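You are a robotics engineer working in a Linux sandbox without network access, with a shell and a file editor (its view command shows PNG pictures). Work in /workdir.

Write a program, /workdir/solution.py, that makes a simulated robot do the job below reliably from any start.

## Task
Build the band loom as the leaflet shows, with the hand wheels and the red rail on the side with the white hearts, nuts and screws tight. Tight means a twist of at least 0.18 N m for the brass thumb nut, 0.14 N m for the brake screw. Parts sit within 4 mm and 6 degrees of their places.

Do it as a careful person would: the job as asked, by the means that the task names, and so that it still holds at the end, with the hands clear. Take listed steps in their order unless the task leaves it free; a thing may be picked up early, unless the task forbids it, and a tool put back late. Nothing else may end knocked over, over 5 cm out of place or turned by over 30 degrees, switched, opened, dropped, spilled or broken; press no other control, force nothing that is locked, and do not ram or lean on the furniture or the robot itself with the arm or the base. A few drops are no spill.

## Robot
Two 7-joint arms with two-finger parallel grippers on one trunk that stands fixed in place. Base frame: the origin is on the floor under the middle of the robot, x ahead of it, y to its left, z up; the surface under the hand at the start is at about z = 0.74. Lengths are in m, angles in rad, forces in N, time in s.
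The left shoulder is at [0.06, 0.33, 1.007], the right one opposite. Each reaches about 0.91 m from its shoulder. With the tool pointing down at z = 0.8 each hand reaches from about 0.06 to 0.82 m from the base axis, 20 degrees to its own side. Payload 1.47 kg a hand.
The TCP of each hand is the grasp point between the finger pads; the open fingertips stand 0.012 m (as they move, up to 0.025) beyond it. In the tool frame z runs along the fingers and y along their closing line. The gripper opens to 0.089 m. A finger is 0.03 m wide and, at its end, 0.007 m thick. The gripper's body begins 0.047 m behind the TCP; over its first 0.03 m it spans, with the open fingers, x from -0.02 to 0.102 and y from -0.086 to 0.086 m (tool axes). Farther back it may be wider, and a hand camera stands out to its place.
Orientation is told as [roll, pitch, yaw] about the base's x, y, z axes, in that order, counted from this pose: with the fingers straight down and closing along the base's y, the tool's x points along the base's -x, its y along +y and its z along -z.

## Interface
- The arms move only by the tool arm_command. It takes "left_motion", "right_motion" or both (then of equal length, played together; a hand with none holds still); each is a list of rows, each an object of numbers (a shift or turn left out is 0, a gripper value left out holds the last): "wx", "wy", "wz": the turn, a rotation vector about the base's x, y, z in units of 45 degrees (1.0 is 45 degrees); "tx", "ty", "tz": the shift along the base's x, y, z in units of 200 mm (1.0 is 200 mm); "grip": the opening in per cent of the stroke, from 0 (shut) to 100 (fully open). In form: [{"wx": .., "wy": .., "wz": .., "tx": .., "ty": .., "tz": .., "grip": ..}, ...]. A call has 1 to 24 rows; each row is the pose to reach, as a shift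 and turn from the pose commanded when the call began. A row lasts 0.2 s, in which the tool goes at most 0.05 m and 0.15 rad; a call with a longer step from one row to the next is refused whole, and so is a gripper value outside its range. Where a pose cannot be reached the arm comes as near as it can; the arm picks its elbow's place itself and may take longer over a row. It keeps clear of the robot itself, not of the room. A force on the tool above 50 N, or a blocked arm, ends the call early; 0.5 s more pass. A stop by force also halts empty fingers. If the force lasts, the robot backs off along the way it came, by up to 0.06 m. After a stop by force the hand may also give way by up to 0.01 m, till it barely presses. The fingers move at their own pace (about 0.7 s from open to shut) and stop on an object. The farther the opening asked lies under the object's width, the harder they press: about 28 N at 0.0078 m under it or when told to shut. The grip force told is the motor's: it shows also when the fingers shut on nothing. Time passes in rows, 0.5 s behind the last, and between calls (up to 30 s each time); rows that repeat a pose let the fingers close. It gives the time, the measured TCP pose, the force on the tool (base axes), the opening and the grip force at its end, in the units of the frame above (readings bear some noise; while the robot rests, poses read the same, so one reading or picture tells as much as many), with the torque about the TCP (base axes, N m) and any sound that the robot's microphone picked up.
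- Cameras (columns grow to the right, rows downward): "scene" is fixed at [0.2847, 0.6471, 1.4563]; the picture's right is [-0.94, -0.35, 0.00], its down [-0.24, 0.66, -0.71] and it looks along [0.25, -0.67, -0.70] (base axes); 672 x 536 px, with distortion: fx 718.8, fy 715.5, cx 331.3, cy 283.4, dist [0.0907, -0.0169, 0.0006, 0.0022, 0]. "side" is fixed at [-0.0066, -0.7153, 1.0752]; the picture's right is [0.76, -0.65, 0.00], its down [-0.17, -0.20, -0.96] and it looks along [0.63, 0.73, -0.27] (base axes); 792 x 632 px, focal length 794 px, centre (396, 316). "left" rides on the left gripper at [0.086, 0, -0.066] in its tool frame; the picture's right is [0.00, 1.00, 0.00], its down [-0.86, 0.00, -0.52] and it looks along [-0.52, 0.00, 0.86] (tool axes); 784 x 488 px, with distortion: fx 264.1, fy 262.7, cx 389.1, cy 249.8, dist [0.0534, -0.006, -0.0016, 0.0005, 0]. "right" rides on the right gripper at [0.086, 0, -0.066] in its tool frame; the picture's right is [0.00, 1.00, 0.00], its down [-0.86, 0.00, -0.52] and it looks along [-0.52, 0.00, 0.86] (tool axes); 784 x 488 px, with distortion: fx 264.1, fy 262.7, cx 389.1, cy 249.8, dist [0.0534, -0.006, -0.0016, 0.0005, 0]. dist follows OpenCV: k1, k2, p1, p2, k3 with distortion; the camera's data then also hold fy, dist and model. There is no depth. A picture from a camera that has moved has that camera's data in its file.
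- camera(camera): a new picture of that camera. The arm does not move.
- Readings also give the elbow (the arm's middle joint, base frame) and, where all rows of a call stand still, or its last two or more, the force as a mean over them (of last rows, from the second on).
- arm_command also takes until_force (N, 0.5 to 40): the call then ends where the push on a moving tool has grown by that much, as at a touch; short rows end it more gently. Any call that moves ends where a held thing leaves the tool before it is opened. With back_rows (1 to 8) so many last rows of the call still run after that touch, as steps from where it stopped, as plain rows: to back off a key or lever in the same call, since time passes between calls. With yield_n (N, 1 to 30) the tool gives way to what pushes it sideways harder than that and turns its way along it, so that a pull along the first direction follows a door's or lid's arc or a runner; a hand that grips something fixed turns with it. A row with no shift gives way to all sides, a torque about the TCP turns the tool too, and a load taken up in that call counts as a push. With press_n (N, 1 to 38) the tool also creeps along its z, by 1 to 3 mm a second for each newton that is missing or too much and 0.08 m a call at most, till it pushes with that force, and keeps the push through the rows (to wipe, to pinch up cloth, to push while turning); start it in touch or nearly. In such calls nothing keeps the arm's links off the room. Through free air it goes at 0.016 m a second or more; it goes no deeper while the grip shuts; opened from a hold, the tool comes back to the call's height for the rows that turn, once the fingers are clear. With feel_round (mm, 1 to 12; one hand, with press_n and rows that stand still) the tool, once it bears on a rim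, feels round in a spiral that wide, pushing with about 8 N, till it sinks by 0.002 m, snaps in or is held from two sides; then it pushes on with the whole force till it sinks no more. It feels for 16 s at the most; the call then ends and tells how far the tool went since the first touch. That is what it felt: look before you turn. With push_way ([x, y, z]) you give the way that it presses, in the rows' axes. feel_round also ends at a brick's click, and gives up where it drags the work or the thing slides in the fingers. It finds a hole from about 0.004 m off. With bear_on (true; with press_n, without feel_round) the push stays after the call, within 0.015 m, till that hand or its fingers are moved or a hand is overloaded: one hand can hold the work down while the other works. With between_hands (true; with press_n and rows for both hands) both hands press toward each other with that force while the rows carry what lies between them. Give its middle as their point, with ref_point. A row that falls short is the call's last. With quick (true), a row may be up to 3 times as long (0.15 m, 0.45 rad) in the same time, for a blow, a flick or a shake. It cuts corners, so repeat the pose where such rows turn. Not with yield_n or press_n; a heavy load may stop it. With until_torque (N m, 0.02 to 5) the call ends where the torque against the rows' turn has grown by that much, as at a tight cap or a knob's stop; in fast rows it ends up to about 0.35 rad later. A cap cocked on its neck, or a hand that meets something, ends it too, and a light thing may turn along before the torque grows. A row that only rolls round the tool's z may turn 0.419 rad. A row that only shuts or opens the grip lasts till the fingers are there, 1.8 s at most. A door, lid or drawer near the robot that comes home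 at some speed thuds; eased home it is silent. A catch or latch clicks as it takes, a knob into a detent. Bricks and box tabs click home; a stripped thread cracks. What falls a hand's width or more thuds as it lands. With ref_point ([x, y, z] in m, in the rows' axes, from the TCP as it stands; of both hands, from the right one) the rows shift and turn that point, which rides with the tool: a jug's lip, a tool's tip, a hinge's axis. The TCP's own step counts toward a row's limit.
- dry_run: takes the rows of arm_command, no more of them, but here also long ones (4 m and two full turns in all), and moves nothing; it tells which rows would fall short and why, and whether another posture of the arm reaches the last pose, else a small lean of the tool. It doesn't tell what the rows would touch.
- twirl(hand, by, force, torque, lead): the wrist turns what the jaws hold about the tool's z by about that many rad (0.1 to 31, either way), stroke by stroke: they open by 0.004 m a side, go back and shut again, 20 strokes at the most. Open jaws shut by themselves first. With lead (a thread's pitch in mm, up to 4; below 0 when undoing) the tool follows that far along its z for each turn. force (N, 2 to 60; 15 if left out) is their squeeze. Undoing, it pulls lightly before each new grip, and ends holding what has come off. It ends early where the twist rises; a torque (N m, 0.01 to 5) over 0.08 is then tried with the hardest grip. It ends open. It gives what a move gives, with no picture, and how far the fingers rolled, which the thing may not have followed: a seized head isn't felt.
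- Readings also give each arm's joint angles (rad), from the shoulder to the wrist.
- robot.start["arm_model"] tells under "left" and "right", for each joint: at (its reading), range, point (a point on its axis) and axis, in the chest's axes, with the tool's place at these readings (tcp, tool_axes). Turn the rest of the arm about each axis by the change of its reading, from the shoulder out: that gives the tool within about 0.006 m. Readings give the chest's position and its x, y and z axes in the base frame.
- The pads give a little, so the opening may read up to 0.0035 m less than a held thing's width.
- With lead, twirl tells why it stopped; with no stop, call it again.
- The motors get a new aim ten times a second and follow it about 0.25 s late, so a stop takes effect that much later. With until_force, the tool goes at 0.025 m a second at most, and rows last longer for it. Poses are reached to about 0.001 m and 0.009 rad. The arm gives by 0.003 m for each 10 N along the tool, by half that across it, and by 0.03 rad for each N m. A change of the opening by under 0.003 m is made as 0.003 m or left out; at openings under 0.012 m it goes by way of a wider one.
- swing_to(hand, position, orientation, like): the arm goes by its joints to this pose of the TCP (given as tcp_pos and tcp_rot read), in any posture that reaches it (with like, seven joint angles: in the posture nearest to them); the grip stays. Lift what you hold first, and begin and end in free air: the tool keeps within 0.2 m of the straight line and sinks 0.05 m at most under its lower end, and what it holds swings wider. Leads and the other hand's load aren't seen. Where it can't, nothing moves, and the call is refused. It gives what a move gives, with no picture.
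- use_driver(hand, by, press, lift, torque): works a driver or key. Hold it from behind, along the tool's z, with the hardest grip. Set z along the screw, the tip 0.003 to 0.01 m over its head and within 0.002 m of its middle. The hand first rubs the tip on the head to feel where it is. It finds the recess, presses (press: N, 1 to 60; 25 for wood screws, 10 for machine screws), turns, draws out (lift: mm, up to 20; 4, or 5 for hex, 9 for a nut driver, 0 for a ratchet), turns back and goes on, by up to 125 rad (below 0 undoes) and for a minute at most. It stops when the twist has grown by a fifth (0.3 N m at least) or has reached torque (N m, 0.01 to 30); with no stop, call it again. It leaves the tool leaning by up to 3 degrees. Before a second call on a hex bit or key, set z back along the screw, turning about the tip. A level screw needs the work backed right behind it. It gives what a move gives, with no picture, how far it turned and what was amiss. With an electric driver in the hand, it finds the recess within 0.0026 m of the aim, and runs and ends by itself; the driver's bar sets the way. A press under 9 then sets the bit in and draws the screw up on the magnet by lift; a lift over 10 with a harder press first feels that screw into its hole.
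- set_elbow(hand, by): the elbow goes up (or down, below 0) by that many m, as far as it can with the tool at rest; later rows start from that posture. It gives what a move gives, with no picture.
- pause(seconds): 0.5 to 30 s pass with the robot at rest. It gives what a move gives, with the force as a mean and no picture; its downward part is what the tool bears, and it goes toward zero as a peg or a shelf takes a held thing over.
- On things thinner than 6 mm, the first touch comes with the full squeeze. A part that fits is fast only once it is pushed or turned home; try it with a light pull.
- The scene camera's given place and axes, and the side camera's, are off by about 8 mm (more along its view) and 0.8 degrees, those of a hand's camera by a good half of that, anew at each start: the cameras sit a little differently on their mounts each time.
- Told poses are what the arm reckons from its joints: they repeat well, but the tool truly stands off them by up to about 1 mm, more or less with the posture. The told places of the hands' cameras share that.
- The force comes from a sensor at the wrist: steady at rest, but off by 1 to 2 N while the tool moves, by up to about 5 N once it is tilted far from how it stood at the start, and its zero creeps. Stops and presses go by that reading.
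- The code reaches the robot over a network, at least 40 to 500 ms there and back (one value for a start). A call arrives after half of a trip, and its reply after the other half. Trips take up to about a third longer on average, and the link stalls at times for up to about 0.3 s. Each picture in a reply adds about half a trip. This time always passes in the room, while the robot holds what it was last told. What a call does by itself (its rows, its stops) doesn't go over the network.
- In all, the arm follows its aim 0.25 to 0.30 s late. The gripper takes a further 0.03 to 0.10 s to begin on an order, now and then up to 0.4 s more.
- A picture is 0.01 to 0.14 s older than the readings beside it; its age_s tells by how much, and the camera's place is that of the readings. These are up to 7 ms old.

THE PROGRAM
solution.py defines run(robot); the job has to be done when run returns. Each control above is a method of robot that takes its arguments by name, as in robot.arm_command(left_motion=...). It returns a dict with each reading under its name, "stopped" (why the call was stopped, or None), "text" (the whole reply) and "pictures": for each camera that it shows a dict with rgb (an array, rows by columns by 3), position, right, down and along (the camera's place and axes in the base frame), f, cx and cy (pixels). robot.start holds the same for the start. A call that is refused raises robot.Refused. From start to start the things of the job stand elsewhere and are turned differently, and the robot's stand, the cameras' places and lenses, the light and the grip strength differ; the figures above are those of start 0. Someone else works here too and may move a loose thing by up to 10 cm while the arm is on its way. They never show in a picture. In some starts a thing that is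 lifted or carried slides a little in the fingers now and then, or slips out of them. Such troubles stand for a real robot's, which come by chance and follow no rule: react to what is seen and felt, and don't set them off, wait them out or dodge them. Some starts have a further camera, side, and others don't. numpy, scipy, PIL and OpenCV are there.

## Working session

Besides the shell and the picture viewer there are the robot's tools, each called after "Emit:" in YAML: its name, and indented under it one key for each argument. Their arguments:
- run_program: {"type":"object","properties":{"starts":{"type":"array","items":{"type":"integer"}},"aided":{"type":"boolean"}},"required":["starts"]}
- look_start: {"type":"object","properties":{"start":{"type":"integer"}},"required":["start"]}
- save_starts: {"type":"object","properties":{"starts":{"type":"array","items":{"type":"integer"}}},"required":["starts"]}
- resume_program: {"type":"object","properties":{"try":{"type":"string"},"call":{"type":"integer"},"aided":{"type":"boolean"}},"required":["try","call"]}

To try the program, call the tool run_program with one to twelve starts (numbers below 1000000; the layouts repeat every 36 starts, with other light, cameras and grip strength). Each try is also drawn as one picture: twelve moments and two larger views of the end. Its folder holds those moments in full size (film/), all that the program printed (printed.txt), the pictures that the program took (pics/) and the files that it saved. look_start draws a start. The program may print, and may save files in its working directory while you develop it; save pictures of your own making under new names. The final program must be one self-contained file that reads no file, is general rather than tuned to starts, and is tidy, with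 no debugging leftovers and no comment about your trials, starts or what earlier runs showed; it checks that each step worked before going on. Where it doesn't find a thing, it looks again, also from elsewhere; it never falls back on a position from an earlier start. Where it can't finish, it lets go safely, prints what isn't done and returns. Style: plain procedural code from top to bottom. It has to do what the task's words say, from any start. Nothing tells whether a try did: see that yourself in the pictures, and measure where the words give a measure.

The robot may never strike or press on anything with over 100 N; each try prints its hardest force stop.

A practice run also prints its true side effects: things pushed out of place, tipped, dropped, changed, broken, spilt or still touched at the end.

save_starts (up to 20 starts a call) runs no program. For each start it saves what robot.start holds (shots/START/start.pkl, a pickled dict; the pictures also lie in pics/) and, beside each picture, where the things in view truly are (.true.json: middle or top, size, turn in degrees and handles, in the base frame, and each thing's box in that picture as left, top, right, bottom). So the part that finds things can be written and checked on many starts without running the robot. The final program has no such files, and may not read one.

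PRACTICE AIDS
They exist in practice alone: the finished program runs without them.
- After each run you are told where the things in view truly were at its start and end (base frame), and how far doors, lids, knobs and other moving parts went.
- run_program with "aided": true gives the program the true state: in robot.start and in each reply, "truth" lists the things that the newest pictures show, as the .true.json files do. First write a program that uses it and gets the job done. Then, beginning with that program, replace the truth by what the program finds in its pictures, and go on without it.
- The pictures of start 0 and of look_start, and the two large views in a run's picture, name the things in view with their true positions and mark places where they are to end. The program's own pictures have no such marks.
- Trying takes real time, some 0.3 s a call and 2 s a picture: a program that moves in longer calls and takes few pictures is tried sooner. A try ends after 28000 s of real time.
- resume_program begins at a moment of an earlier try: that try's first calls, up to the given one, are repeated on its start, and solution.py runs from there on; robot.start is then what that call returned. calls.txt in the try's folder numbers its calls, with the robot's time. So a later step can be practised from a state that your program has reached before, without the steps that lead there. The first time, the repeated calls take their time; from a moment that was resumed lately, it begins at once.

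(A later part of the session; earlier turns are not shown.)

View /workdir/start0/pics/000_scene.png

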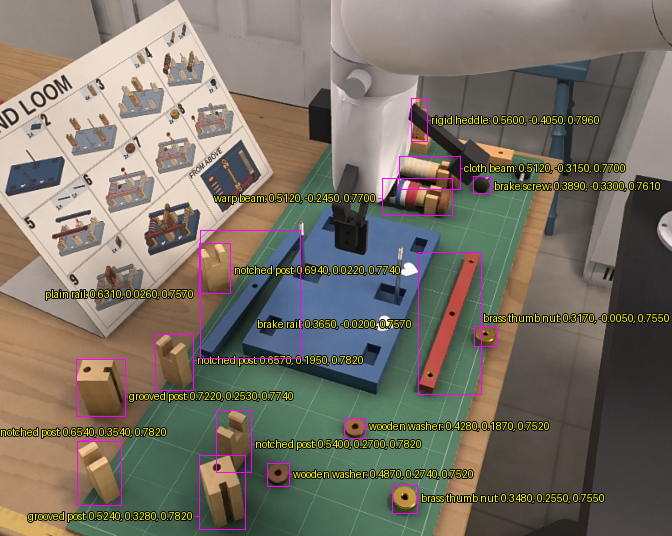

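```bash
cd /workdir; ls runs runs/011*; cat runs/011*/log.txt | cut -c1-330
```

```text
runs:
003_start0
004_start0
005_start0
006_start9
007_start0
007_start5
008_start12
008_start16
008_start19
008_start2
008_start21
008_start3
008_start30
008_start6
008_start8
008_start9
009_start0
010_start0
011_start0

runs/011_start0:
calls.txt
film
film.png
log.txt
pics
printed.txt
rec.pkl
solution.py
[    2  581.0] PLAN nut right 1.466554623414045 True
[    4  585.1] #239 arm_c r n=10  p=[348.1, 255.1, 834.9] r=[0, 0, -120] F=[0.0, 0.5, 0.6] gap=40.5/0.0 ez=1.16 q3,5,7=[0.7, -0.6, 0.4] 
[    6  585.1] #240 picture 0 right
[    6  585.1] pick nut 0.67 [ 0.6  0.8 -0.  -0.   0.1 -0. ] [349.6, 255.4, 754.0] yaw 10.6 tilt 0.0
[    7  587.1] #241 arm_c r n=2  p=[348.9, 255.4, 814.7] r=[0, 0, -120] F=[-0.5, 0.9, 0.6] gap=40.5/0.1 ez=1.15 q3,5,7=[0.7, -0.6, 0.4] 
[    9  590.0] #242 arm_c r n=5 {'until_force': 4} p=[348.6, 255.8, 775.0] r=[0, 0, -120] F=[-0.1, 0.9, 0.9] gap=40.5/0.1 ez=1.14 q3,5,7=[0.7, -0.6, 0.4] 
[   12  591.6] #243 arm_c r n=1  p=[348.7, 255.8, 775.3] r=[0, 0, -120] F=[-0.3, 0.5, 0.8] gap=26.1/28.2 ez=1.14 q3,5,7=[0.7, -0.6, 0.4] 
[   15  593.1] #244 arm_c r n=3  p=[348.5, 255.4, 804.6] r=[0, 0, -120] F=[-0.3, 0.7, 0.2] gap=26.1/27.9 ez=1.15 q3,5,7=[0.7, -0.6, 0.4] 
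[   19  596.5] #245 arm_c r n=12  p=[440.9, -20.1, 900.1] r=[0, 0, -135] F=[-0.2, 0.9, 0.3] gap=26.1/27.5 ez=1.29 q3,5,7=[0.8, -0.2, 0.0] 
[   21  596.5] #246 picture 1 right
[   21  596.5] in hand 0.6 [-0.5 -0.1  0.5 -0.1 -5.1 -0. ]
[   21  596.5] ref 0.69 [-0.1  0.   0.  -0.4 -0.5 -1.1]
[   21  596.5]    truth nut [0.317, -0.005, 0.755] -24.0 0
[   21  596.5]    truth nut [0.44, -0.021, 0.88] 108.0 1
[   23  598.6] #247 arm_c r n=2  p=[442.5, -19.6, 893.0] r=[0, 0, -135] F=[-0.1, 0.8, 0.8] gap=26.1/27.8 ez=1.28 q3,5,7=[0.8, -0.2, 0.1] 
[   29  601.5] #248 arm_c r n=12 {'until_force': 4} p=[442.4, -19.8, 877.4] r=[0, 0, -135] F=[0.5, 1.4, -1.7] gap=26.1/28.2 ez=1.28 q3,5,7=[0.8, -0.2, 0.1] stopped in row 10 (right hand): the force on the tool changed by as much as was asked; the commanded pose now lies on the row's line, as far along as the tool got
[   29  601.5] left 0.004692254693933862
[   31  601.5] #249 picture 2 right
[   31  601.5]    truth nut [0.317, -0.005, 0.755] -24.0 0
[   31  601.5]    truth nut [0.442, -0.021, 0.857] 109.0 0
[  179  664.4] #250 twirl r n=0 {'by': 31, 'lead': 1.0, 'torque': 0.26} p=[441.4, -21.1, 875.0] r=[-1, -1, 65] F=[0.3, 0.9, 0.6] gap=39.6/0.0 ez=1.29 q3,5,7=[0.2, -0.0, 2.7] 
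[  179  664.4]      ['fingers rolled: 18.5', 'strokes: 7']
[  179  664.4] {'stopped': None, 'time': 664.4, 'fingers rolled': 18.5, 'strokes': 7}
[  180  664.4] #251 picture 3 right
[  180  664.4]    truth nut [0.317, -0.005, 0.755] -24.0 0
[  180  664.4]    truth nut [0.441, -0.021, 0.854] 137.0 0
[  326  725.1] #252 twirl r n=0 {'by': 31, 'lead': 1.0, 'torque': 0.26} p=[440.0, -21.1, 872.2] r=[-1, 0, 65] F=[-0.1, 0.3, 0.8] gap=38.4/0.0 ez=1.29 q3,5,7=[0.1, -0.0, 2.7] 
[  326  725.1]      ['fingers rolled: 15.708', 'strokes: 6']
[  326  725.1] {'stopped': None, 'time': 725.1, 'fingers rolled': 15.708, 'strokes': 6}
[  327  725.1] #253 picture 4 right
[  327  725.1]    truth nut [0.317, -0.005, 0.755] -24.0 0
[  327  725.1]    truth nut [0.441, -0.021, 0.851] -43.0 0
[  411  760.9] #254 twirl r n=0 {'by': 31, 'lead': 1.0, 'torque': 0.26} p=[440.7, -20.1, 871.1] r=[1, 1, -122] F=[-0.1, 0.5, 1.1] gap=38.7/0.1 ez=1.29 q3,5,7=[0.4, -0.1, -0.3] the twist at the wrist rose to the torque asked for
[  411  760.9]      ['fingers rolled: 3.962', 'strokes: 4', 'stopped: the twist at the wrist rose to the torque asked for']
[  411  760.9] {'stopped': 'the twist at the wrist rose to the torque asked for', 'time': 760.9, 'fingers rolled': 3.962, 'strokes': 4}
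[  412  760.9] #255 picture 5 right
[  412  760.9]    truth nut [0.317, -0.005, 0.755] -24.0 0
[  412  760.9]    truth nut [0.441, -0.021, 0.851] 94.0 0
[  413  762.7] #256 arm_c r n=1  p=[440.7, -20.0, 871.1] r=[1, 1, -122] F=[-0.2, 0.3, 1.1] gap=38.7/0.0 ez=1.29 q3,5,7=[0.4, -0.1, -0.3] 
[  414  764.6] #257 arm_c r n=5  p=[439.3, -20.8, 931.2] r=[0, 1, -122] F=[0.1, 0.6, 0.8] gap=38.7/0.1 ez=1.29 q3,5,7=[0.4, -0.0, -0.3] 
[  416  764.6] #258 picture 6 right
[  432  764.6] PLAN screw right 6.858347252545302 False
[  444  784.8] #259 arm_c r n=10  p=[391.4, -318.8, 839.6] r=[0, 0, -104] F=[0.5, 0.6, 1.0] gap=32.7/0.0 ez=1.30 q3,5,7=[0.0, 0.0, -1.3] 
[  445  784.8] #260 picture 7 right
[  445  784.8] pick screw 0.78 [  1.3  -0.6  -0.   -0.    0.  -27.3] [390.9, -331.1, 759.7] yaw 73.8 tilt 90.0
[  446  786.8] #261 arm_c r n=2  p=[393.8, -320.5, 819.4] r=[0, 0, -105] F=[0.2, 0.5, 1.0] gap=32.7/0.1 ez=1.30 q3,5,7=[0.0, 0.0, -1.3] 
[  448  789.7] #262 arm_c r n=5 {'until_force': 4} p=[393.4, -319.9, 779.6] r=[0, 0, -106] F=[0.1, 1.0, 1.0] gap=32.7/0.0 ez=1.30 q3,5,7=[0.0, 0.0, -1.3] 
[  449  791.0] #263 arm_c r n=1  p=[393.3, -319.9, 779.8] r=[0, 0, -106] F=[0.4, 1.0, 1.1] gap=25.2/27.9 ez=1.30 q3,5,7=[0.0, 0.0, -1.3] 
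[  451  792.6] #264 arm_c r n=3  p=[393.1, -320.1, 809.8] r=[0, 0, -106] F=[0.9, 0.4, 0.8] gap=25.2/27.7 ez=1.30 q3,5,7=[0.0, 0.0, -1.3] 
[  457  797.6] #265 arm_c r n=20  p=[462.8, 206.5, 791.5] r=[0, 24, -135] F=[-0.2, 0.6, 0.9] gap=25.2/27.9 ez=1.20 q3,5,7=[0.2, -0.5, 0.5] 
[  458  797.6] #266 picture 8 right
[  458  797.6] in hand 0.78 [-0.8  0.1  0.1 -0.   2.  -0.8]
[  460  799.6] #267 arm_c r n=2  p=[461.7, 206.1, 783.6] r=[0, 24, -135] F=[0.1, 0.4, 0.8] gap=25.2/27.7 ez=1.20 q3,5,7=[0.2, -0.5, 0.5] 
[  463  801.3] #268 arm_c r n=4 {'until_force': 4} p=[462.8, 206.6, 778.7] r=[0, 24, -135] F=[0.6, 0.4, 2.0] gap=25.2/27.8 ez=1.19 q3,5,7=[0.2, -0.5, 0.5] 
[  463  801.3] left -1.3
[  466  802.6] #269 arm_c r n=1  p=[462.7, 206.5, 778.4] r=[0, 24, -135] F=[-0.1, 0.6, 0.8] gap=32.1/0.1 ez=1.19 q3,5,7=[0.2, -0.5, 0.5] 
[  468  804.6] #270 arm_c r n=5  p=[445.3, 189.6, 833.1] r=[0, 24, -135] F=[0.1, 0.2, 0.8] gap=32.1/0.0 ez=1.23 q3,5,7=[0.2, -0.4, 0.5] 
[  469  804.6] #271 picture 9 right
[  469  804.6] placed 0.6 [ -0.3  -0.1   0.    0.1  -0.1 -27.4]
[  469  804.6]    truth screw [0.461, 0.205, 0.757] -112.0 61
[  474  804.6] PLAN screw left 4.790156998831638 False
[  480  815.3] #272 arm_c r n=20  p=[501.9, -392.1, 1025.3] r=[2, 8, 169] F=[-0.1, 0.4, 0.8] gap=32.1/0.0 ez=1.30 q3,5,7=[-0.1, -0.1, 0.1] 
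[  482  818.0] #273 arm_c r n=8  p=[329.7, -519.4, 1059.4] r=[0, -1, 145] F=[-0.2, 0.6, 1.2] gap=32.1/0.1 ez=1.28 q3,5,7=[-0.3, -0.2, 0.2] 
[  484  821.6] #274 arm_c l n=13  p=[504.4, 244.6, 829.7] r=[0, -36, -137] F=[0.3, -0.3, -0.2] gap=40.5/0.0 ez=1.24 q3,5,7=[-0.3, 0.5, 0.4] 
[  485  821.6] #275 picture 10 left
[  485  821.6] pick screw 0.84 [-1.1  0.1 -0.  -0.   0.   7.9] [460.0, 204.2, 756.8] yaw -136.3 tilt 66.0
[  486  823.5] #276 arm_c l n=2  p=[495.1, 237.5, 813.3] r=[0, -36, -136] F=[-0.3, -0.1, 0.0] gap=40.5/0.0 ez=1.24 q3,5,7=[-0.3, 0.6, 0.4] 
[  488  826.5] #277 arm_c l n=5 {'until_force': 4} p=[478.5, 219.8, 780.6] r=[0, -36, -136] F=[-0.3, 0.3, -0.1] gap=40.5/0.0 ez=1.24 q3,5,7=[-0.3, 0.6, 0.4] 
[  491  827.8] #278 arm_c l n=1  p=[478.7, 220.1, 780.8] r=[0, -36, -136] F=[-0.3, 0.3, 0.3] gap=25.2/28.6 ez=1.24 q3,5,7=[-0.3, 0.6, 0.4] 
[  494  829.4] #279 arm_c l n=3  p=[478.8, 220.2, 811.2] r=[0, -36, -136] F=[-0.2, 0.2, -0.1] gap=25.2/28.4 ez=1.25 q3,5,7=[-0.3, 0.6, 0.5] 
[  500  834.7] #280 arm_c l n=20  p=[540.9, -246.6, 957.4] r=[8, 16, 145] F=[-0.3, 0.1, -0.3] gap=25.2/28.1 ez=1.16 q3,5,7=[-0.0, 0.1, 0.2] 
[  503  837.9] #281 arm_c l n=11  p=[434.6, -395.1, 831.5] r=[0, 30, 120] F=[-0.2, -0.4, -0.3] gap=25.2/27.4 ez=1.09 q3,5,7=[-0.0, -0.0, 0.1] 
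[  505  837.9] #282 picture 11 left
[  505  837.9] in hand 0.73 [  0.6  -0.5   0.9  -1.3 -38.7  -0.8]
[  505  837.9] ref 0.37 [ 1.2 -0.4 -0.  -0.2 -0.1 -3.8]
[  506  839.9] #283 arm_c l n=2  p=[434.0, -395.2, 822.8] r=[0, 32, 120] F=[-0.1, -0.5, -0.5] gap=25.2/28.0 ez=1.10 q3,5,7=[-0.0, -0.0, 0.1] 
[  511  842.2] #284 arm_c l n=15 {'until_force': 4} p=[433.8, -394.2, 817.6] r=[0, 32, 120] F=[-0.2, -0.2, -0.2] gap=25.2/28.3 ez=1.09 q3,5,7=[-0.0, -0.0, 0.1] stopped in row 7 (left hand): the force on the tool changed by as much as was asked; the commanded pose now lies on the row's line, as far along as the tool got
[  511  842.2] left 20.3
[  514  843.5] #285 arm_c l n=1  p=[433.9, -394.3, 817.8] r=[0, 32, 120] F=[0.2, -0.3, -0.4] gap=39.3/0.1 ez=1.09 q3,5,7=[-0.0, -0.0, 0.1] 
[  515  845.5] #286 arm_c l n=5  p=[417.9, -367.2, 868.6] r=[0, 32, 120] F=[0.1, -0.3, -0.2] gap=39.3/0.0 ez=1.16 q3,5,7=[-0.0, -0.0, 0.1] 
[  516  845.5] #287 picture 12 left
[  516  845.5] placed 0.97 [ 1.   0.6 -0.1 -0.7  1.4  0. ]
[  516  845.5]    truth screw [0.44, -0.404, 0.768] 133.0 0
[  517  845.5] PLAN screw right 1.9910521741509422 True
[  520  851.5] #288 arm_c l n=20  p=[622.2, 247.6, 1029.0] r=[-1, 15, 173] F=[0.6, -0.5, -0.1] gap=39.3/0.1 ez=1.29 q3,5,7=[-0.3, 0.0, 0.0] 
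[  523  855.2] #289 arm_c l n=13  p=[330.2, 518.6, 1061.4] r=[0, 0, -145] F=[0.0, -0.2, -0.5] gap=39.3/0.0 ez=1.27 q3,5,7=[-0.5, -0.3, 0.3] 
[  525  858.0] #290 arm_c r n=9  p=[441.3, -404.0, 855.4] r=[0, 0, -180] F=[0.4, 0.6, 0.8] gap=38.7/0.1 ez=1.30 q3,5,7=[-0.2, -0.0, -0.2] 
[  526  858.0] #291 picture 13 right
[  526  858.0] pick screw 0.83 [-1.7  0.1  0.8  1.9  6.1 -0.1] [439.1, -404.6, 765.1] yaw 120.1 tilt 0.4
[  527  860.0] #292 arm_c r n=2  p=[438.8, -403.6, 835.5] r=[0, -1, 180] F=[0.4, 0.6, 1.0] gap=38.7/0.0 ez=1.30 q3,5,7=[-0.2, -0.0, -0.2] 
[  529  862.9] #293 arm_c r n=5 {'until_force': 4} p=[439.4, -404.5, 795.3] r=[0, -1, -180] F=[0.4, 0.6, 1.0] gap=38.7/0.0 ez=1.30 q3,5,7=[-0.2, 0.0, -0.2] 
[  531  864.2] #294 arm_c r n=1  p=[439.9, -404.4, 796.9] r=[0, -1, -180] F=[0.3, -1.0, 3.0] gap=25.5/27.3 ez=1.30 q3,5,7=[-0.2, 0.0, -0.2] 
[  535  865.7] #295 arm_c r n=3  p=[439.6, -404.7, 829.7] r=[0, -1, -180] F=[0.1, 0.4, 0.8] gap=25.5/27.7 ez=1.30 q3,5,7=[-0.2, -0.0, -0.2] 
[  539  870.3] #296 arm_c r n=18  p=[443.6, 90.3, 894.8] r=[0, 0, -135] F=[0.1, 0.9, 0.9] gap=25.5/27.9 ez=1.26 q3,5,7=[0.3, -0.1, 0.1] 
[  541  870.3] #297 picture 14 right
[  541  870.3] in hand 0.74 [-0.6 -0.2 -0.6 -1.7  6.9  0. ]
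[  541  870.3] ref 0.65 [-1.   0.  -0.  -0.1  0.  -4.2]
[  541  870.3]    truth screw [0.443, 0.091, 0.866] 177.0 2
[  542  872.3] #298 arm_c r n=2  p=[443.3, 90.3, 886.5] r=[0, -1, -135] F=[0.2, 0.3, 0.9] gap=25.5/27.7 ez=1.25 q3,5,7=[0.3, -0.1, 0.1] 
[  547  874.8] #299 arm_c r n=13 {'until_force': 4} p=[444.0, 90.0, 880.0] r=[-1, -1, -135] F=[0.4, 0.7, 1.2] gap=25.5/28.2 ez=1.25 q3,5,7=[0.3, -0.1, 0.1] stopped in row 8 (right hand): the force on the tool changed by as much as was asked; the commanded pose now lies on the row's line, as far along as the tool got
[  547  874.8] left 0.015555899612769708
[  549  874.8] #300 picture 15 right
[  549  874.8]    truth screw [0.444, 0.09, 0.852] 177.0 1
[  575  895.9] #301 twirl r n=0 {'by': 31, 'lead': 1.0, 'torque': 0.2} p=[442.2, 88.1, 877.6] r=[0, 0, -115] F=[-0.1, 0.7, 1.5] gap=0.0/23.0 ez=1.25 q3,5,7=[0.3, -0.2, -0.2] the grip shut on nothing
[  575  895.9]      ['fingers rolled: 2.793', 'strokes: 2', 'stopped: the grip shut on nothing']
[  575  895.9] {'stopped': 'the grip shut on nothing', 'time': 895.9, 'fingers rolled': 2.793, 'strokes': 2}
[  577  895.9] #302 picture 16 right
[  577  895.9]    truth screw [0.442, 0.089, 0.838] 6.0 0
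[  581  898.1] #303 arm_c r n=1  p=[441.6, 88.6, 877.4] r=[0, 0, -115] F=[0.5, 0.1, 1.2] gap=39.9/0.1 ez=1.25 q3,5,7=[0.3, -0.2, -0.2] 
[  582  900.0] #304 arm_c r n=5  p=[442.4, 88.5, 937.3] r=[0, 0, -115] F=[0.4, 0.5, 1.0] gap=39.9/0.0 ez=1.26 q3,5,7=[0.3, -0.1, -0.2] 
[  583  900.0] #305 picture 17 right
[  584  900.0] PLAN heddle right 1.6 final
[  586  904.7] #306 arm_c r n=15  p=[559.0, -405.1, 911.1] r=[0, 0, -180] F=[0.2, 0.8, 1.0] gap=26.1/0.1 ez=1.29 q3,5,7=[-0.1, 0.0, -0.2] 
[  587  904.7] #307 picture 18 right
[  587  904.7] pick heddle 0.76 [ 0.3 -0.2  0.  -0.1  0.1 -3.4] [560.0, -405.4, 794.5] yaw 90.1 tilt 0.0
[  588  906.7] #308 arm_c r n=2  p=[560.1, -404.1, 889.9] r=[0, 0, -180] F=[0.1, 0.8, 1.2] gap=26.1/0.0 ez=1.28 q3,5,7=[-0.1, 0.0, -0.2] 
[  590  909.6] #309 arm_c r n=5 {'until_force': 4} p=[559.2, -404.7, 850.4] r=[0, 0, 180] F=[0.2, 0.6, 1.3] gap=26.1/0.0 ez=1.28 q3,5,7=[-0.1, 0.0, -0.2] 
[  592  911.0] #310 arm_c r n=1  p=[559.1, -404.7, 850.4] r=[0, 0, 180] F=[0.4, 0.6, 1.4] gap=12.0/27.5 ez=1.28 q3,5,7=[-0.1, 0.0, -0.2] 
[  595  912.5] #311 arm_c r n=3  p=[558.9, -404.4, 880.5] r=[0, 0, 180] F=[-0.1, 0.5, 0.5] gap=12.0/27.8 ez=1.28 q3,5,7=[-0.1, 0.0, -0.2] 
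[  599  916.9] #312 arm_c r n=16  p=[509.8, -20.0, 936.7] r=[0, 0, -180] F=[0.2, 0.3, 0.9] gap=12.0/27.8 ez=1.27 q3,5,7=[0.2, -0.1, 0.6] 
[  600  916.9] #313 picture 19 right
[  601  916.9] in hand 0.81 [-0.5 -0.4 -0.5 -2.9 -5.6 -1.5]
[  601  916.9] ref 0.76 [-1.4 -0.2 -0.   0.2 -0.4 -1. ]
[  602  918.9] #314 arm_c r n=2  p=[507.7, -20.8, 927.8] r=[0, 0, 180] F=[0.6, 0.6, 1.2] gap=12.0/28.1 ez=1.27 q3,5,7=[0.2, -0.1, 0.7] 
[  607  923.8] #315 arm_c r n=20 {'until_force': 4} p=[508.3, -20.4, 891.2] r=[0, 0, -180] F=[0.2, 0.5, 0.8] gap=12.0/27.6 ez=1.27 q3,5,7=[0.2, -0.1, 0.7] 
[  614  927.4] #316 arm_c r n=12 {'until_force': 4} p=[508.1, -21.4, 871.3] r=[-1, 0, 180] F=[0.1, 0.7, 1.8] gap=12.0/27.8 ez=1.26 q3,5,7=[0.2, -0.1, 0.7] stopped in row 12 (right hand): the force on the tool changed by as much as was asked; the commanded pose now lies on the row's line, as far along as the tool got
[  614  927.4] left 0.9
[  618  928.7] #317 arm_c r n=1  p=[508.1, -21.4, 871.2] r=[-1, 0, 180] F=[0.3, 1.0, 1.0] gap=26.1/0.0 ez=1.26 q3,5,7=[0.2, -0.1, 0.7] 
[  620  930.7] #318 arm_c r n=5  p=[507.3, -22.1, 930.7] r=[-1, 0, 180] F=[0.0, 0.9, 0.8] gap=26.1/0.1 ez=1.27 q3,5,7=[0.2, -0.1, 0.6] 
[  621  930.7] #319 picture 20 right
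[  621  930.7] placed 0.59 [-1.3 -0.2  0.   0.  -0.  -7.9]
[  621  930.7]    truth notched post [0.441, 0.089, 0.79] 90.0 0
[  621  930.7]    truth notched post [0.577, 0.09, 0.79] -90.0 0
[  621  930.7]    truth notched post [0.441, -0.131, 0.79] 90.0 0
[  621  930.7]    truth notched post [0.577, -0.131, 0.79] 90.0 0
[  621  930.7]    truth grooved post [0.45, -0.021, 0.79] 90.0 0
[  621  930.7]    truth washer [0.44, -0.02, 0.84] 45.0 0
[  621  930.7]    truth grooved post [0.568, -0.021, 0.79] -90.0 0
[  621  930.7]    truth washer [0.577, -0.021, 0.84] 94.0 0
[  621  930.7]    truth warp beam [0.502, 0.089, 0.81] -90.0 90
[  621  930.7]    truth cloth beam [0.501, -0.13, 0.81] -90.0 90
[  621  930.7]    truth red rail [0.441, -0.021, 0.827] -91.0 0
[  621  930.7]    truth blue rail [0.576, -0.02, 0.827] -90.0 0
[  621  930.7]    truth heddle [0.509, -0.02, 0.817] -90.0 0
[  621  930.7]    truth nut [0.317, -0.005, 0.755] -24.0 0
[  621  930.7]    truth nut [0.441, -0.02, 0.851] 94.0 0
[  621  930.7]    truth screw [0.442, 0.089, 0.838] 5.0 0
```

View /workdir/runs/011_start0/film.png

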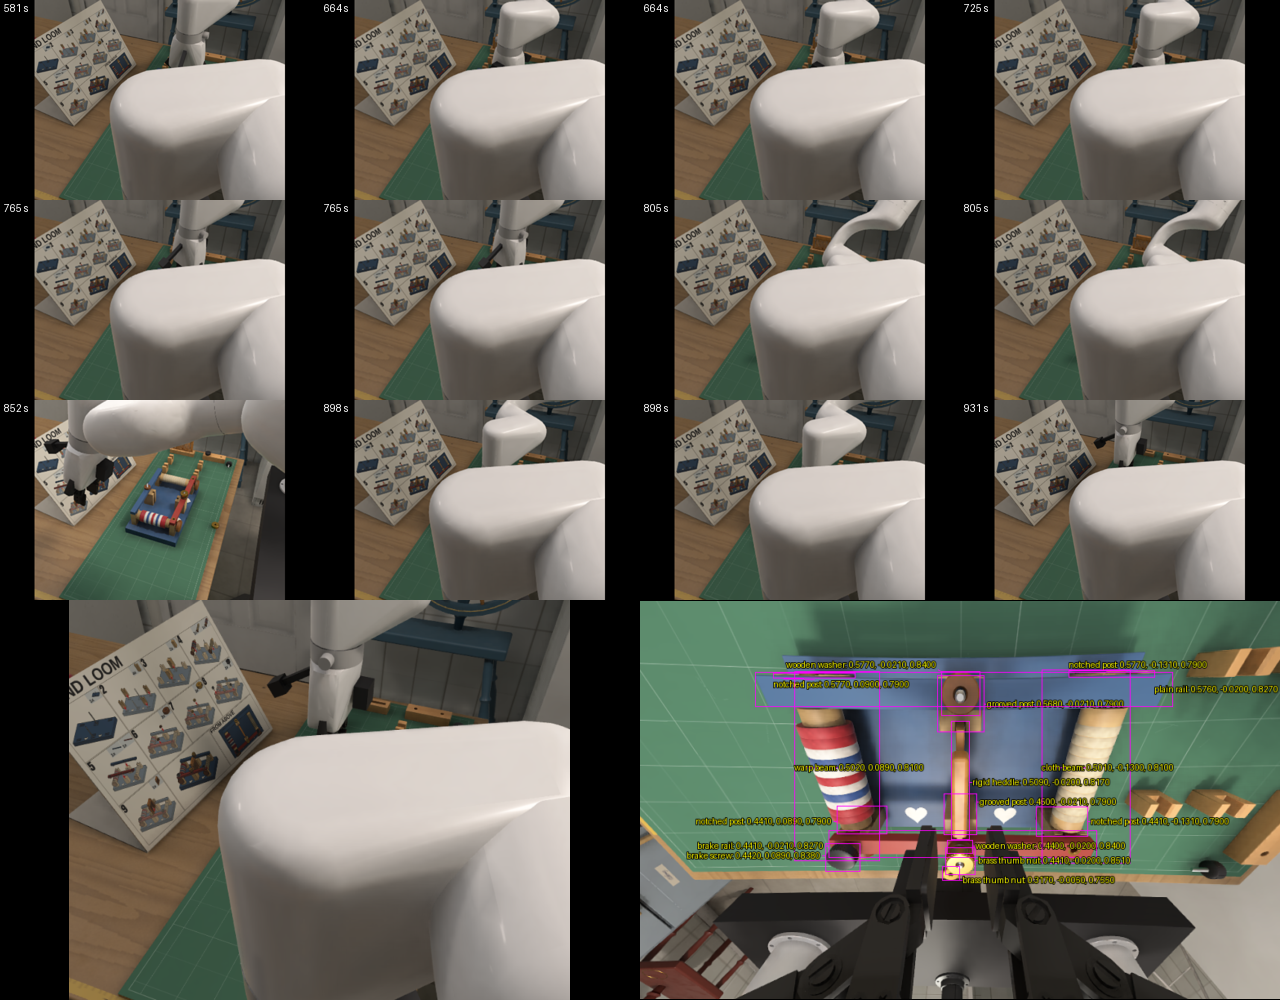

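```bash
cd /workdir; ls -la pics | head -60; cat runs/011*/printed.txt | head -40; cat dev/v4.py dev/t9.py dev/ev.py dev/evall.sh dev/p1.py; cat runs/009*/solution.py
```

```text
total 25048
drwxr-xr-x 2 agent agent    4096 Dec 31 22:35 .
drwxr-xr-x 8 agent agent    4096 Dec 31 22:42 ..
-rw-r--r-- 1 agent agent 1587142 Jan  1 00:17 a.png
-rw-r--r-- 1 agent agent 2563294 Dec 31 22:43 b.png
-rw-r--r-- 1 agent agent 1188583 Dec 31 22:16 leaf_scene.png
-rw-r--r-- 1 agent agent 1461107 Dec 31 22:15 leaf_side.png
-rw-r--r-- 1 agent agent 3044156 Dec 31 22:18 m0.png
-rw-r--r-- 1 agent agent 3296746 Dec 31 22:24 m1.png
-rw-r--r-- 1 agent agent 3072481 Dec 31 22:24 m2.png
-rw-r--r-- 1 agent agent 3201162 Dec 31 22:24 m3.png
-rw-r--r-- 1 agent agent 3087736 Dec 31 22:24 m4.png
-rw-r--r-- 1 agent agent 3117639 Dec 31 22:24 m5.png
from lib import *
offline()
d=load(sys.argv[1]); ims=[]; labs=[]
for a in sys.argv[2:]:
    r=d['rec'][int(a)]; v=rview(r); th=[t for t in r['things'] if t['pose'] is not None]
    if r['held']: th.append(dict(kind=r['held']['kind'],pose=v['tool']@r['held']['in_hand']))
    c=project(v,apply(v['tool'],[0,0,.035]))[0].astype(int); sc=3
    for t in ([],th):
        im=overlay(v,t,sc=sc,others=th); ims.append(im[max(c[1]-90,0)*sc:(c[1]+70)*sc,(c[0]-80)*sc:(c[0]+80)*sc]); labs.append(a)
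sheet(ims,'/workdir/pics/a.png',cols=4,labels=labs)
from lib import *
import re
from scipy.optimize import least_squares
offline()
for run in SURV:
    d=pickle.load(open(f'/workdir/runs/{run}/rec.pkl','rb')); s=int(run.split('start')[1]); offline(s); S['things']=d['things'][:2]
    L=open(f'/workdir/runs/{run}/log.txt').read().split('\n')
    for i,r in enumerate(d['rec']):
        h=r['hand']; k=[n for n,l in enumerate(L) if f'picture {i} ' in l][0]
        q3=[eval(re.search(r'q3,5,7=(\[.*?\])',l).group(1)) for l in L[:k] if 'q3,5,7' in l and f' {h[0]} n=' in l][-1]
        q=least_squares(lambda q:np.r_[step_between(arm_poses(h,q[None])[0][0],r['tool']),.02*(q[[2,4]]-q3[:2])],solve_arm(h,r['tool'][None])[0][0]).x
        _,pl,ax=arm_poses(h,q[None]); r['levers']=np.c_[np.cross(ax[0],r['tool'][:3,3]-pl[0]),ax[0]].T
    V=[rview(r) for r in d['rec']]
    w=[t for t in true_list(s) if t['kind']=='warp beam'][0]; B=pose([w['centre'][0]-.002,w['centre'][1]+.225,.77])
    S['things'][0]['pose']=nudged(B,[.004,-.003,0,0,0,.008])
    calibrate(V,(14,12,10,8,6,5,4,4,3,3,2,2,1.5)); st=step_between(B,S['things'][0]['pose'])
    l=S['things'][1]; l['pose']=fit_pose('leaflet',l['pose'],V,known([l]),(8,6,4,3))
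    print(s,(st[:2]*1000).round(1),np.degrees(st[5]).round(2),[int(100*agreement('base',S['things'][0]['pose'],[v])[0]) for v in V],round(agreement('leaflet',l['pose'],V)[0],2))
    d['mount']=S['mount']; d['zero']=S['zero']; d['things']=S['things']; pickle.dump(d,open(f'/workdir/runs/{run}/rec.pkl','wb'))
from lib import *
import lib
offline()
lib.look_closer=lambda p,c,d:print('   closer',(p*1000).round()) or []
def se(things,views): lib.seek(things,views,on_base(60,0),(.31,.47))
lib.seek_everywhere=se
def compare(s,things,tag=''):
    T=true_list(s); out=[]; lo={}
    for t in things:
        if t['pose'] is None: out.append('MISSING '+t['kind']); continue
        lo[t['kind']]=min(lo.get(t['kind'],1),t.get('merit',1))
        c=[q for q in T if q['kind']==t['kind']]
        if not c:
            if t['kind'] in('cradle','screw block','heddle stand'):
                rel=apply(inverse(every('base')[0]['pose']),t['pose'][:3,3])*1000
                if min(length(rel-e) for e in([10,-225,-4],[10,-295,-4],[-100,-385,-10],[50,-385,-13]))>3 or t['pose'][2,2]<.999: out.append(f"{t['kind']} {rel.round()} {desc(t['pose'])}")
            continue
        p=apply(t['pose'],[0,0,-.0078 if 'beam' in t['kind'] else 0]); q=min(c,key=lambda q:length(p-q['centre'])); d=length(p-q['centre'])*1000
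        tilt=np.degrees(np.arccos(np.clip(t['pose'][2,2],-1,1)))
        if t['kind'] in('washer','grooved post'): tilt=min(tilt,180-tilt)
        yaw=np.degrees(np.arctan2(t['pose'][1,0],t['pose'][0,0])); dy=0
        if q['tilt']<10 and not S['models'][t['kind']]['round']:
            if t['kind']=='grooved post': dy=(np.degrees(np.arctan2(-t['pose'][0,1],t['pose'][1,1]))-q['yaw']+180)%360-180
            else: dy=(yaw-q['yaw']+90)%180-90
        if t['kind']=='screw' and d>15: out.append(f"screw2 {desc(t['pose'])} m{t['merit']:.2f}"); continue
        if d>3 or abs(tilt-q['tilt'])>4 or abs(dy)>3: out.append(f"{t['kind']} d{d:.1f} tilt {tilt:.0f}/{q['tilt']} dy{dy:.0f} m{t['merit']:.2f} at {q['centre']}")
    print(s,tag,' '.join(f"{k[:4]}{v*100:.0f}" for k,v in lo.items() if k not in('mat','base','leaflet')),*['\n     '+o for o in out],flush=True)
if __name__=='__main__':
  for run in [SURV[int(a)] for a in sys.argv[1:]]:
    d=load(run); s=int(run.split('start')[1]); S['things']=S['things'][:2]; V=[rview(r) for r in d['rec']]
    t0=time.time(); find_parts(V); compare(s,S['things'],f'{time.time()-t0:.0f}s')
    pickle.dump([{k:v for k,v in t.items() if k!='views'} for t in S['things']],open(f'/workdir/runs/{run}/found.pkl','wb'))
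cd /workdir/dev; export OMP_NUM_THREADS=1; (python3 ev.py 0 1 2 3 4 5 > /tmp/e1.txt 2>&1 & python3 ev.py 6 7 8 9 10 11 > /tmp/e2.txt 2>&1; wait); cat /tmp/e1.txt /tmp/e2.txt
from lib import *
offline()
def tl(T): return f"{np.degrees(np.arccos(min(-T[2,2],1))):.0f}"
for run in [SURV[int(a)] for a in sys.argv[1:]]:
    d=load(run); s=int(run.split('start')[1]); S['things']=pickle.load(open(f'/workdir/runs/{run}/found.pkl','rb')); out=[]
    t00=time.time()
    for seat in seats():
        o=seat['kind']
        for n in range(4):
            t0=time.time(); loose=[t for t in every(seat['kind']) if not t.get('done')]
            if not loose: break
            try: w=plan(loose,seat)
            except Blocked as e: o+=' BLOCKED'; break
            o+=f" {w['hand'][0]}{w['cost']:.1f}/w{w['width']*1000:.0f}{'n' if w['play']<PLAY else ''}/t{tl(w['take'])}>{tl(w['put'])}"+(f"/{time.time()-t0:.0f}s" if time.time()-t0>5 else '')
            w['thing']['pose']=spot_pose(w['spot'])
            if w['spot'] is seat: w['thing']['done']=True; break
        if len(o.split())>len(seat['kind'].split())+1 or 'BLOCK' in o or w['cost']>2.5: out.append(o)
    print(s,f'{time.time()-t00:.0f}s',' | '.join(out),flush=True)
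import sys; sys.path.insert(0,'/workdir/dev')
import lib,rec,traceback
from lib import *
def run(robot):
    try:
        set_up(robot); find_parts(look_round()); S['seats']=seats()
        for t in S['things']: rec.log(t['kind'],desc(t['pose']),round(t.get('merit',0),2))
        for seat in S['seats'][:12]:
            rec.checkpoint(seat['kind']); fit_part(seat); rec.show_truth([seat['kind']])
        rec.checkpoint()
    except Exception: print(traceback.format_exc()); rec.log(traceback.format_exc())
    rec.save()
```

```bash
cd /workdir/dev; cat dims.py; python3 v4.py 011_start0 0 1 6 7 8 10 11 13 14 17
```

```text
from lib import *
from scipy.spatial import cKDTree
def fitdims(kind,fn,p0,insts,radii=(8,6,4,3,2,2,1.5,1.5),sp=(0.02,0.02,0.02,.002,.002,.3),psig=3.0):
    """insts: list of (thing, views, others)"""
    names=list(p0); p=np.array([p0[k] for k in names],float); P0=p.copy(); n=len(p)
    starts=[t['pose'].copy() for t,_,_ in insts]
    for r in radii:
        m=S['models'][kind]=make_model(fn(**dict(zip(names,p))))
        ms=[make_model(fn(**dict(zip(names,p+0.003*np.eye(n)[k])))) for k in range(n)]
        N=n+6*len(insts); H=np.zeros((N,N)); g=np.zeros(N); H[:n,:n]=np.eye(n)/psig**2; g[:n]=(P0-p)/psig**2
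        res=[]
        for i,(t,views,others) in enumerate(insts):
            T=t['pose']; s=slice(n+6*i,n+6*i+6); pr=np.diag(1/np.square(sp)); H[s,s]+=pr; g[s]+=pr@step_between(T,starts[i])
            for v in views:
                e=shown_edges(m,T,v,[o for o in others if o is not t])
                if len(e)<6: continue
                eye=apply(inverse(T),camera(v)[:3,3]); E=edge_misses(e,T,v,r); J=np.zeros((len(e),N)); J[:,s]=E['by_thing']
                for k in range(n):
                    e2=visible_edges(ms[k],eye); d,j=cKDTree(e2*[1,1,1,1e-3,1e-3,1e-3]).query(e*[1,1,1,1e-3,1e-3,1e-3])
                    dp=(e2[j,:3]-e[:,:3])/0.003*(d<2e-5)[:,None]
                    J[:,k]=((dp@T[:3,:3].T)*E['by_thing'][:,:3]).sum(1)
                H+=J.T*E['weight']@J; g+=J.T*E['weight']@E['miss']; res.append(np.abs(E['miss'][E['weight']>0]))
        x=np.linalg.solve(H,g); p+=x[:n]
        for i,(t,_,_) in enumerate(insts): t['pose']=nudged(t['pose'],x[n+6*i:n+6*i+6])
    sd=np.sqrt(np.diag(np.linalg.inv(H)))[:n]
    S['models'][kind]=make_model(fn(**dict(zip(names,p))))
    print(kind,' '.join(f"{k}={a:.2f}({b:.2f})" for k,a,b in zip(names,p,sd)),'med',np.median(np.concatenate(res)).round(2))
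    for t,vs,o in insts[:4]: print('   ',desc(t['pose']),np.round(agreement(kind,t['pose'],vs,[q for q in o if q is not t]),2))
    return dict(zip(names,p))
```

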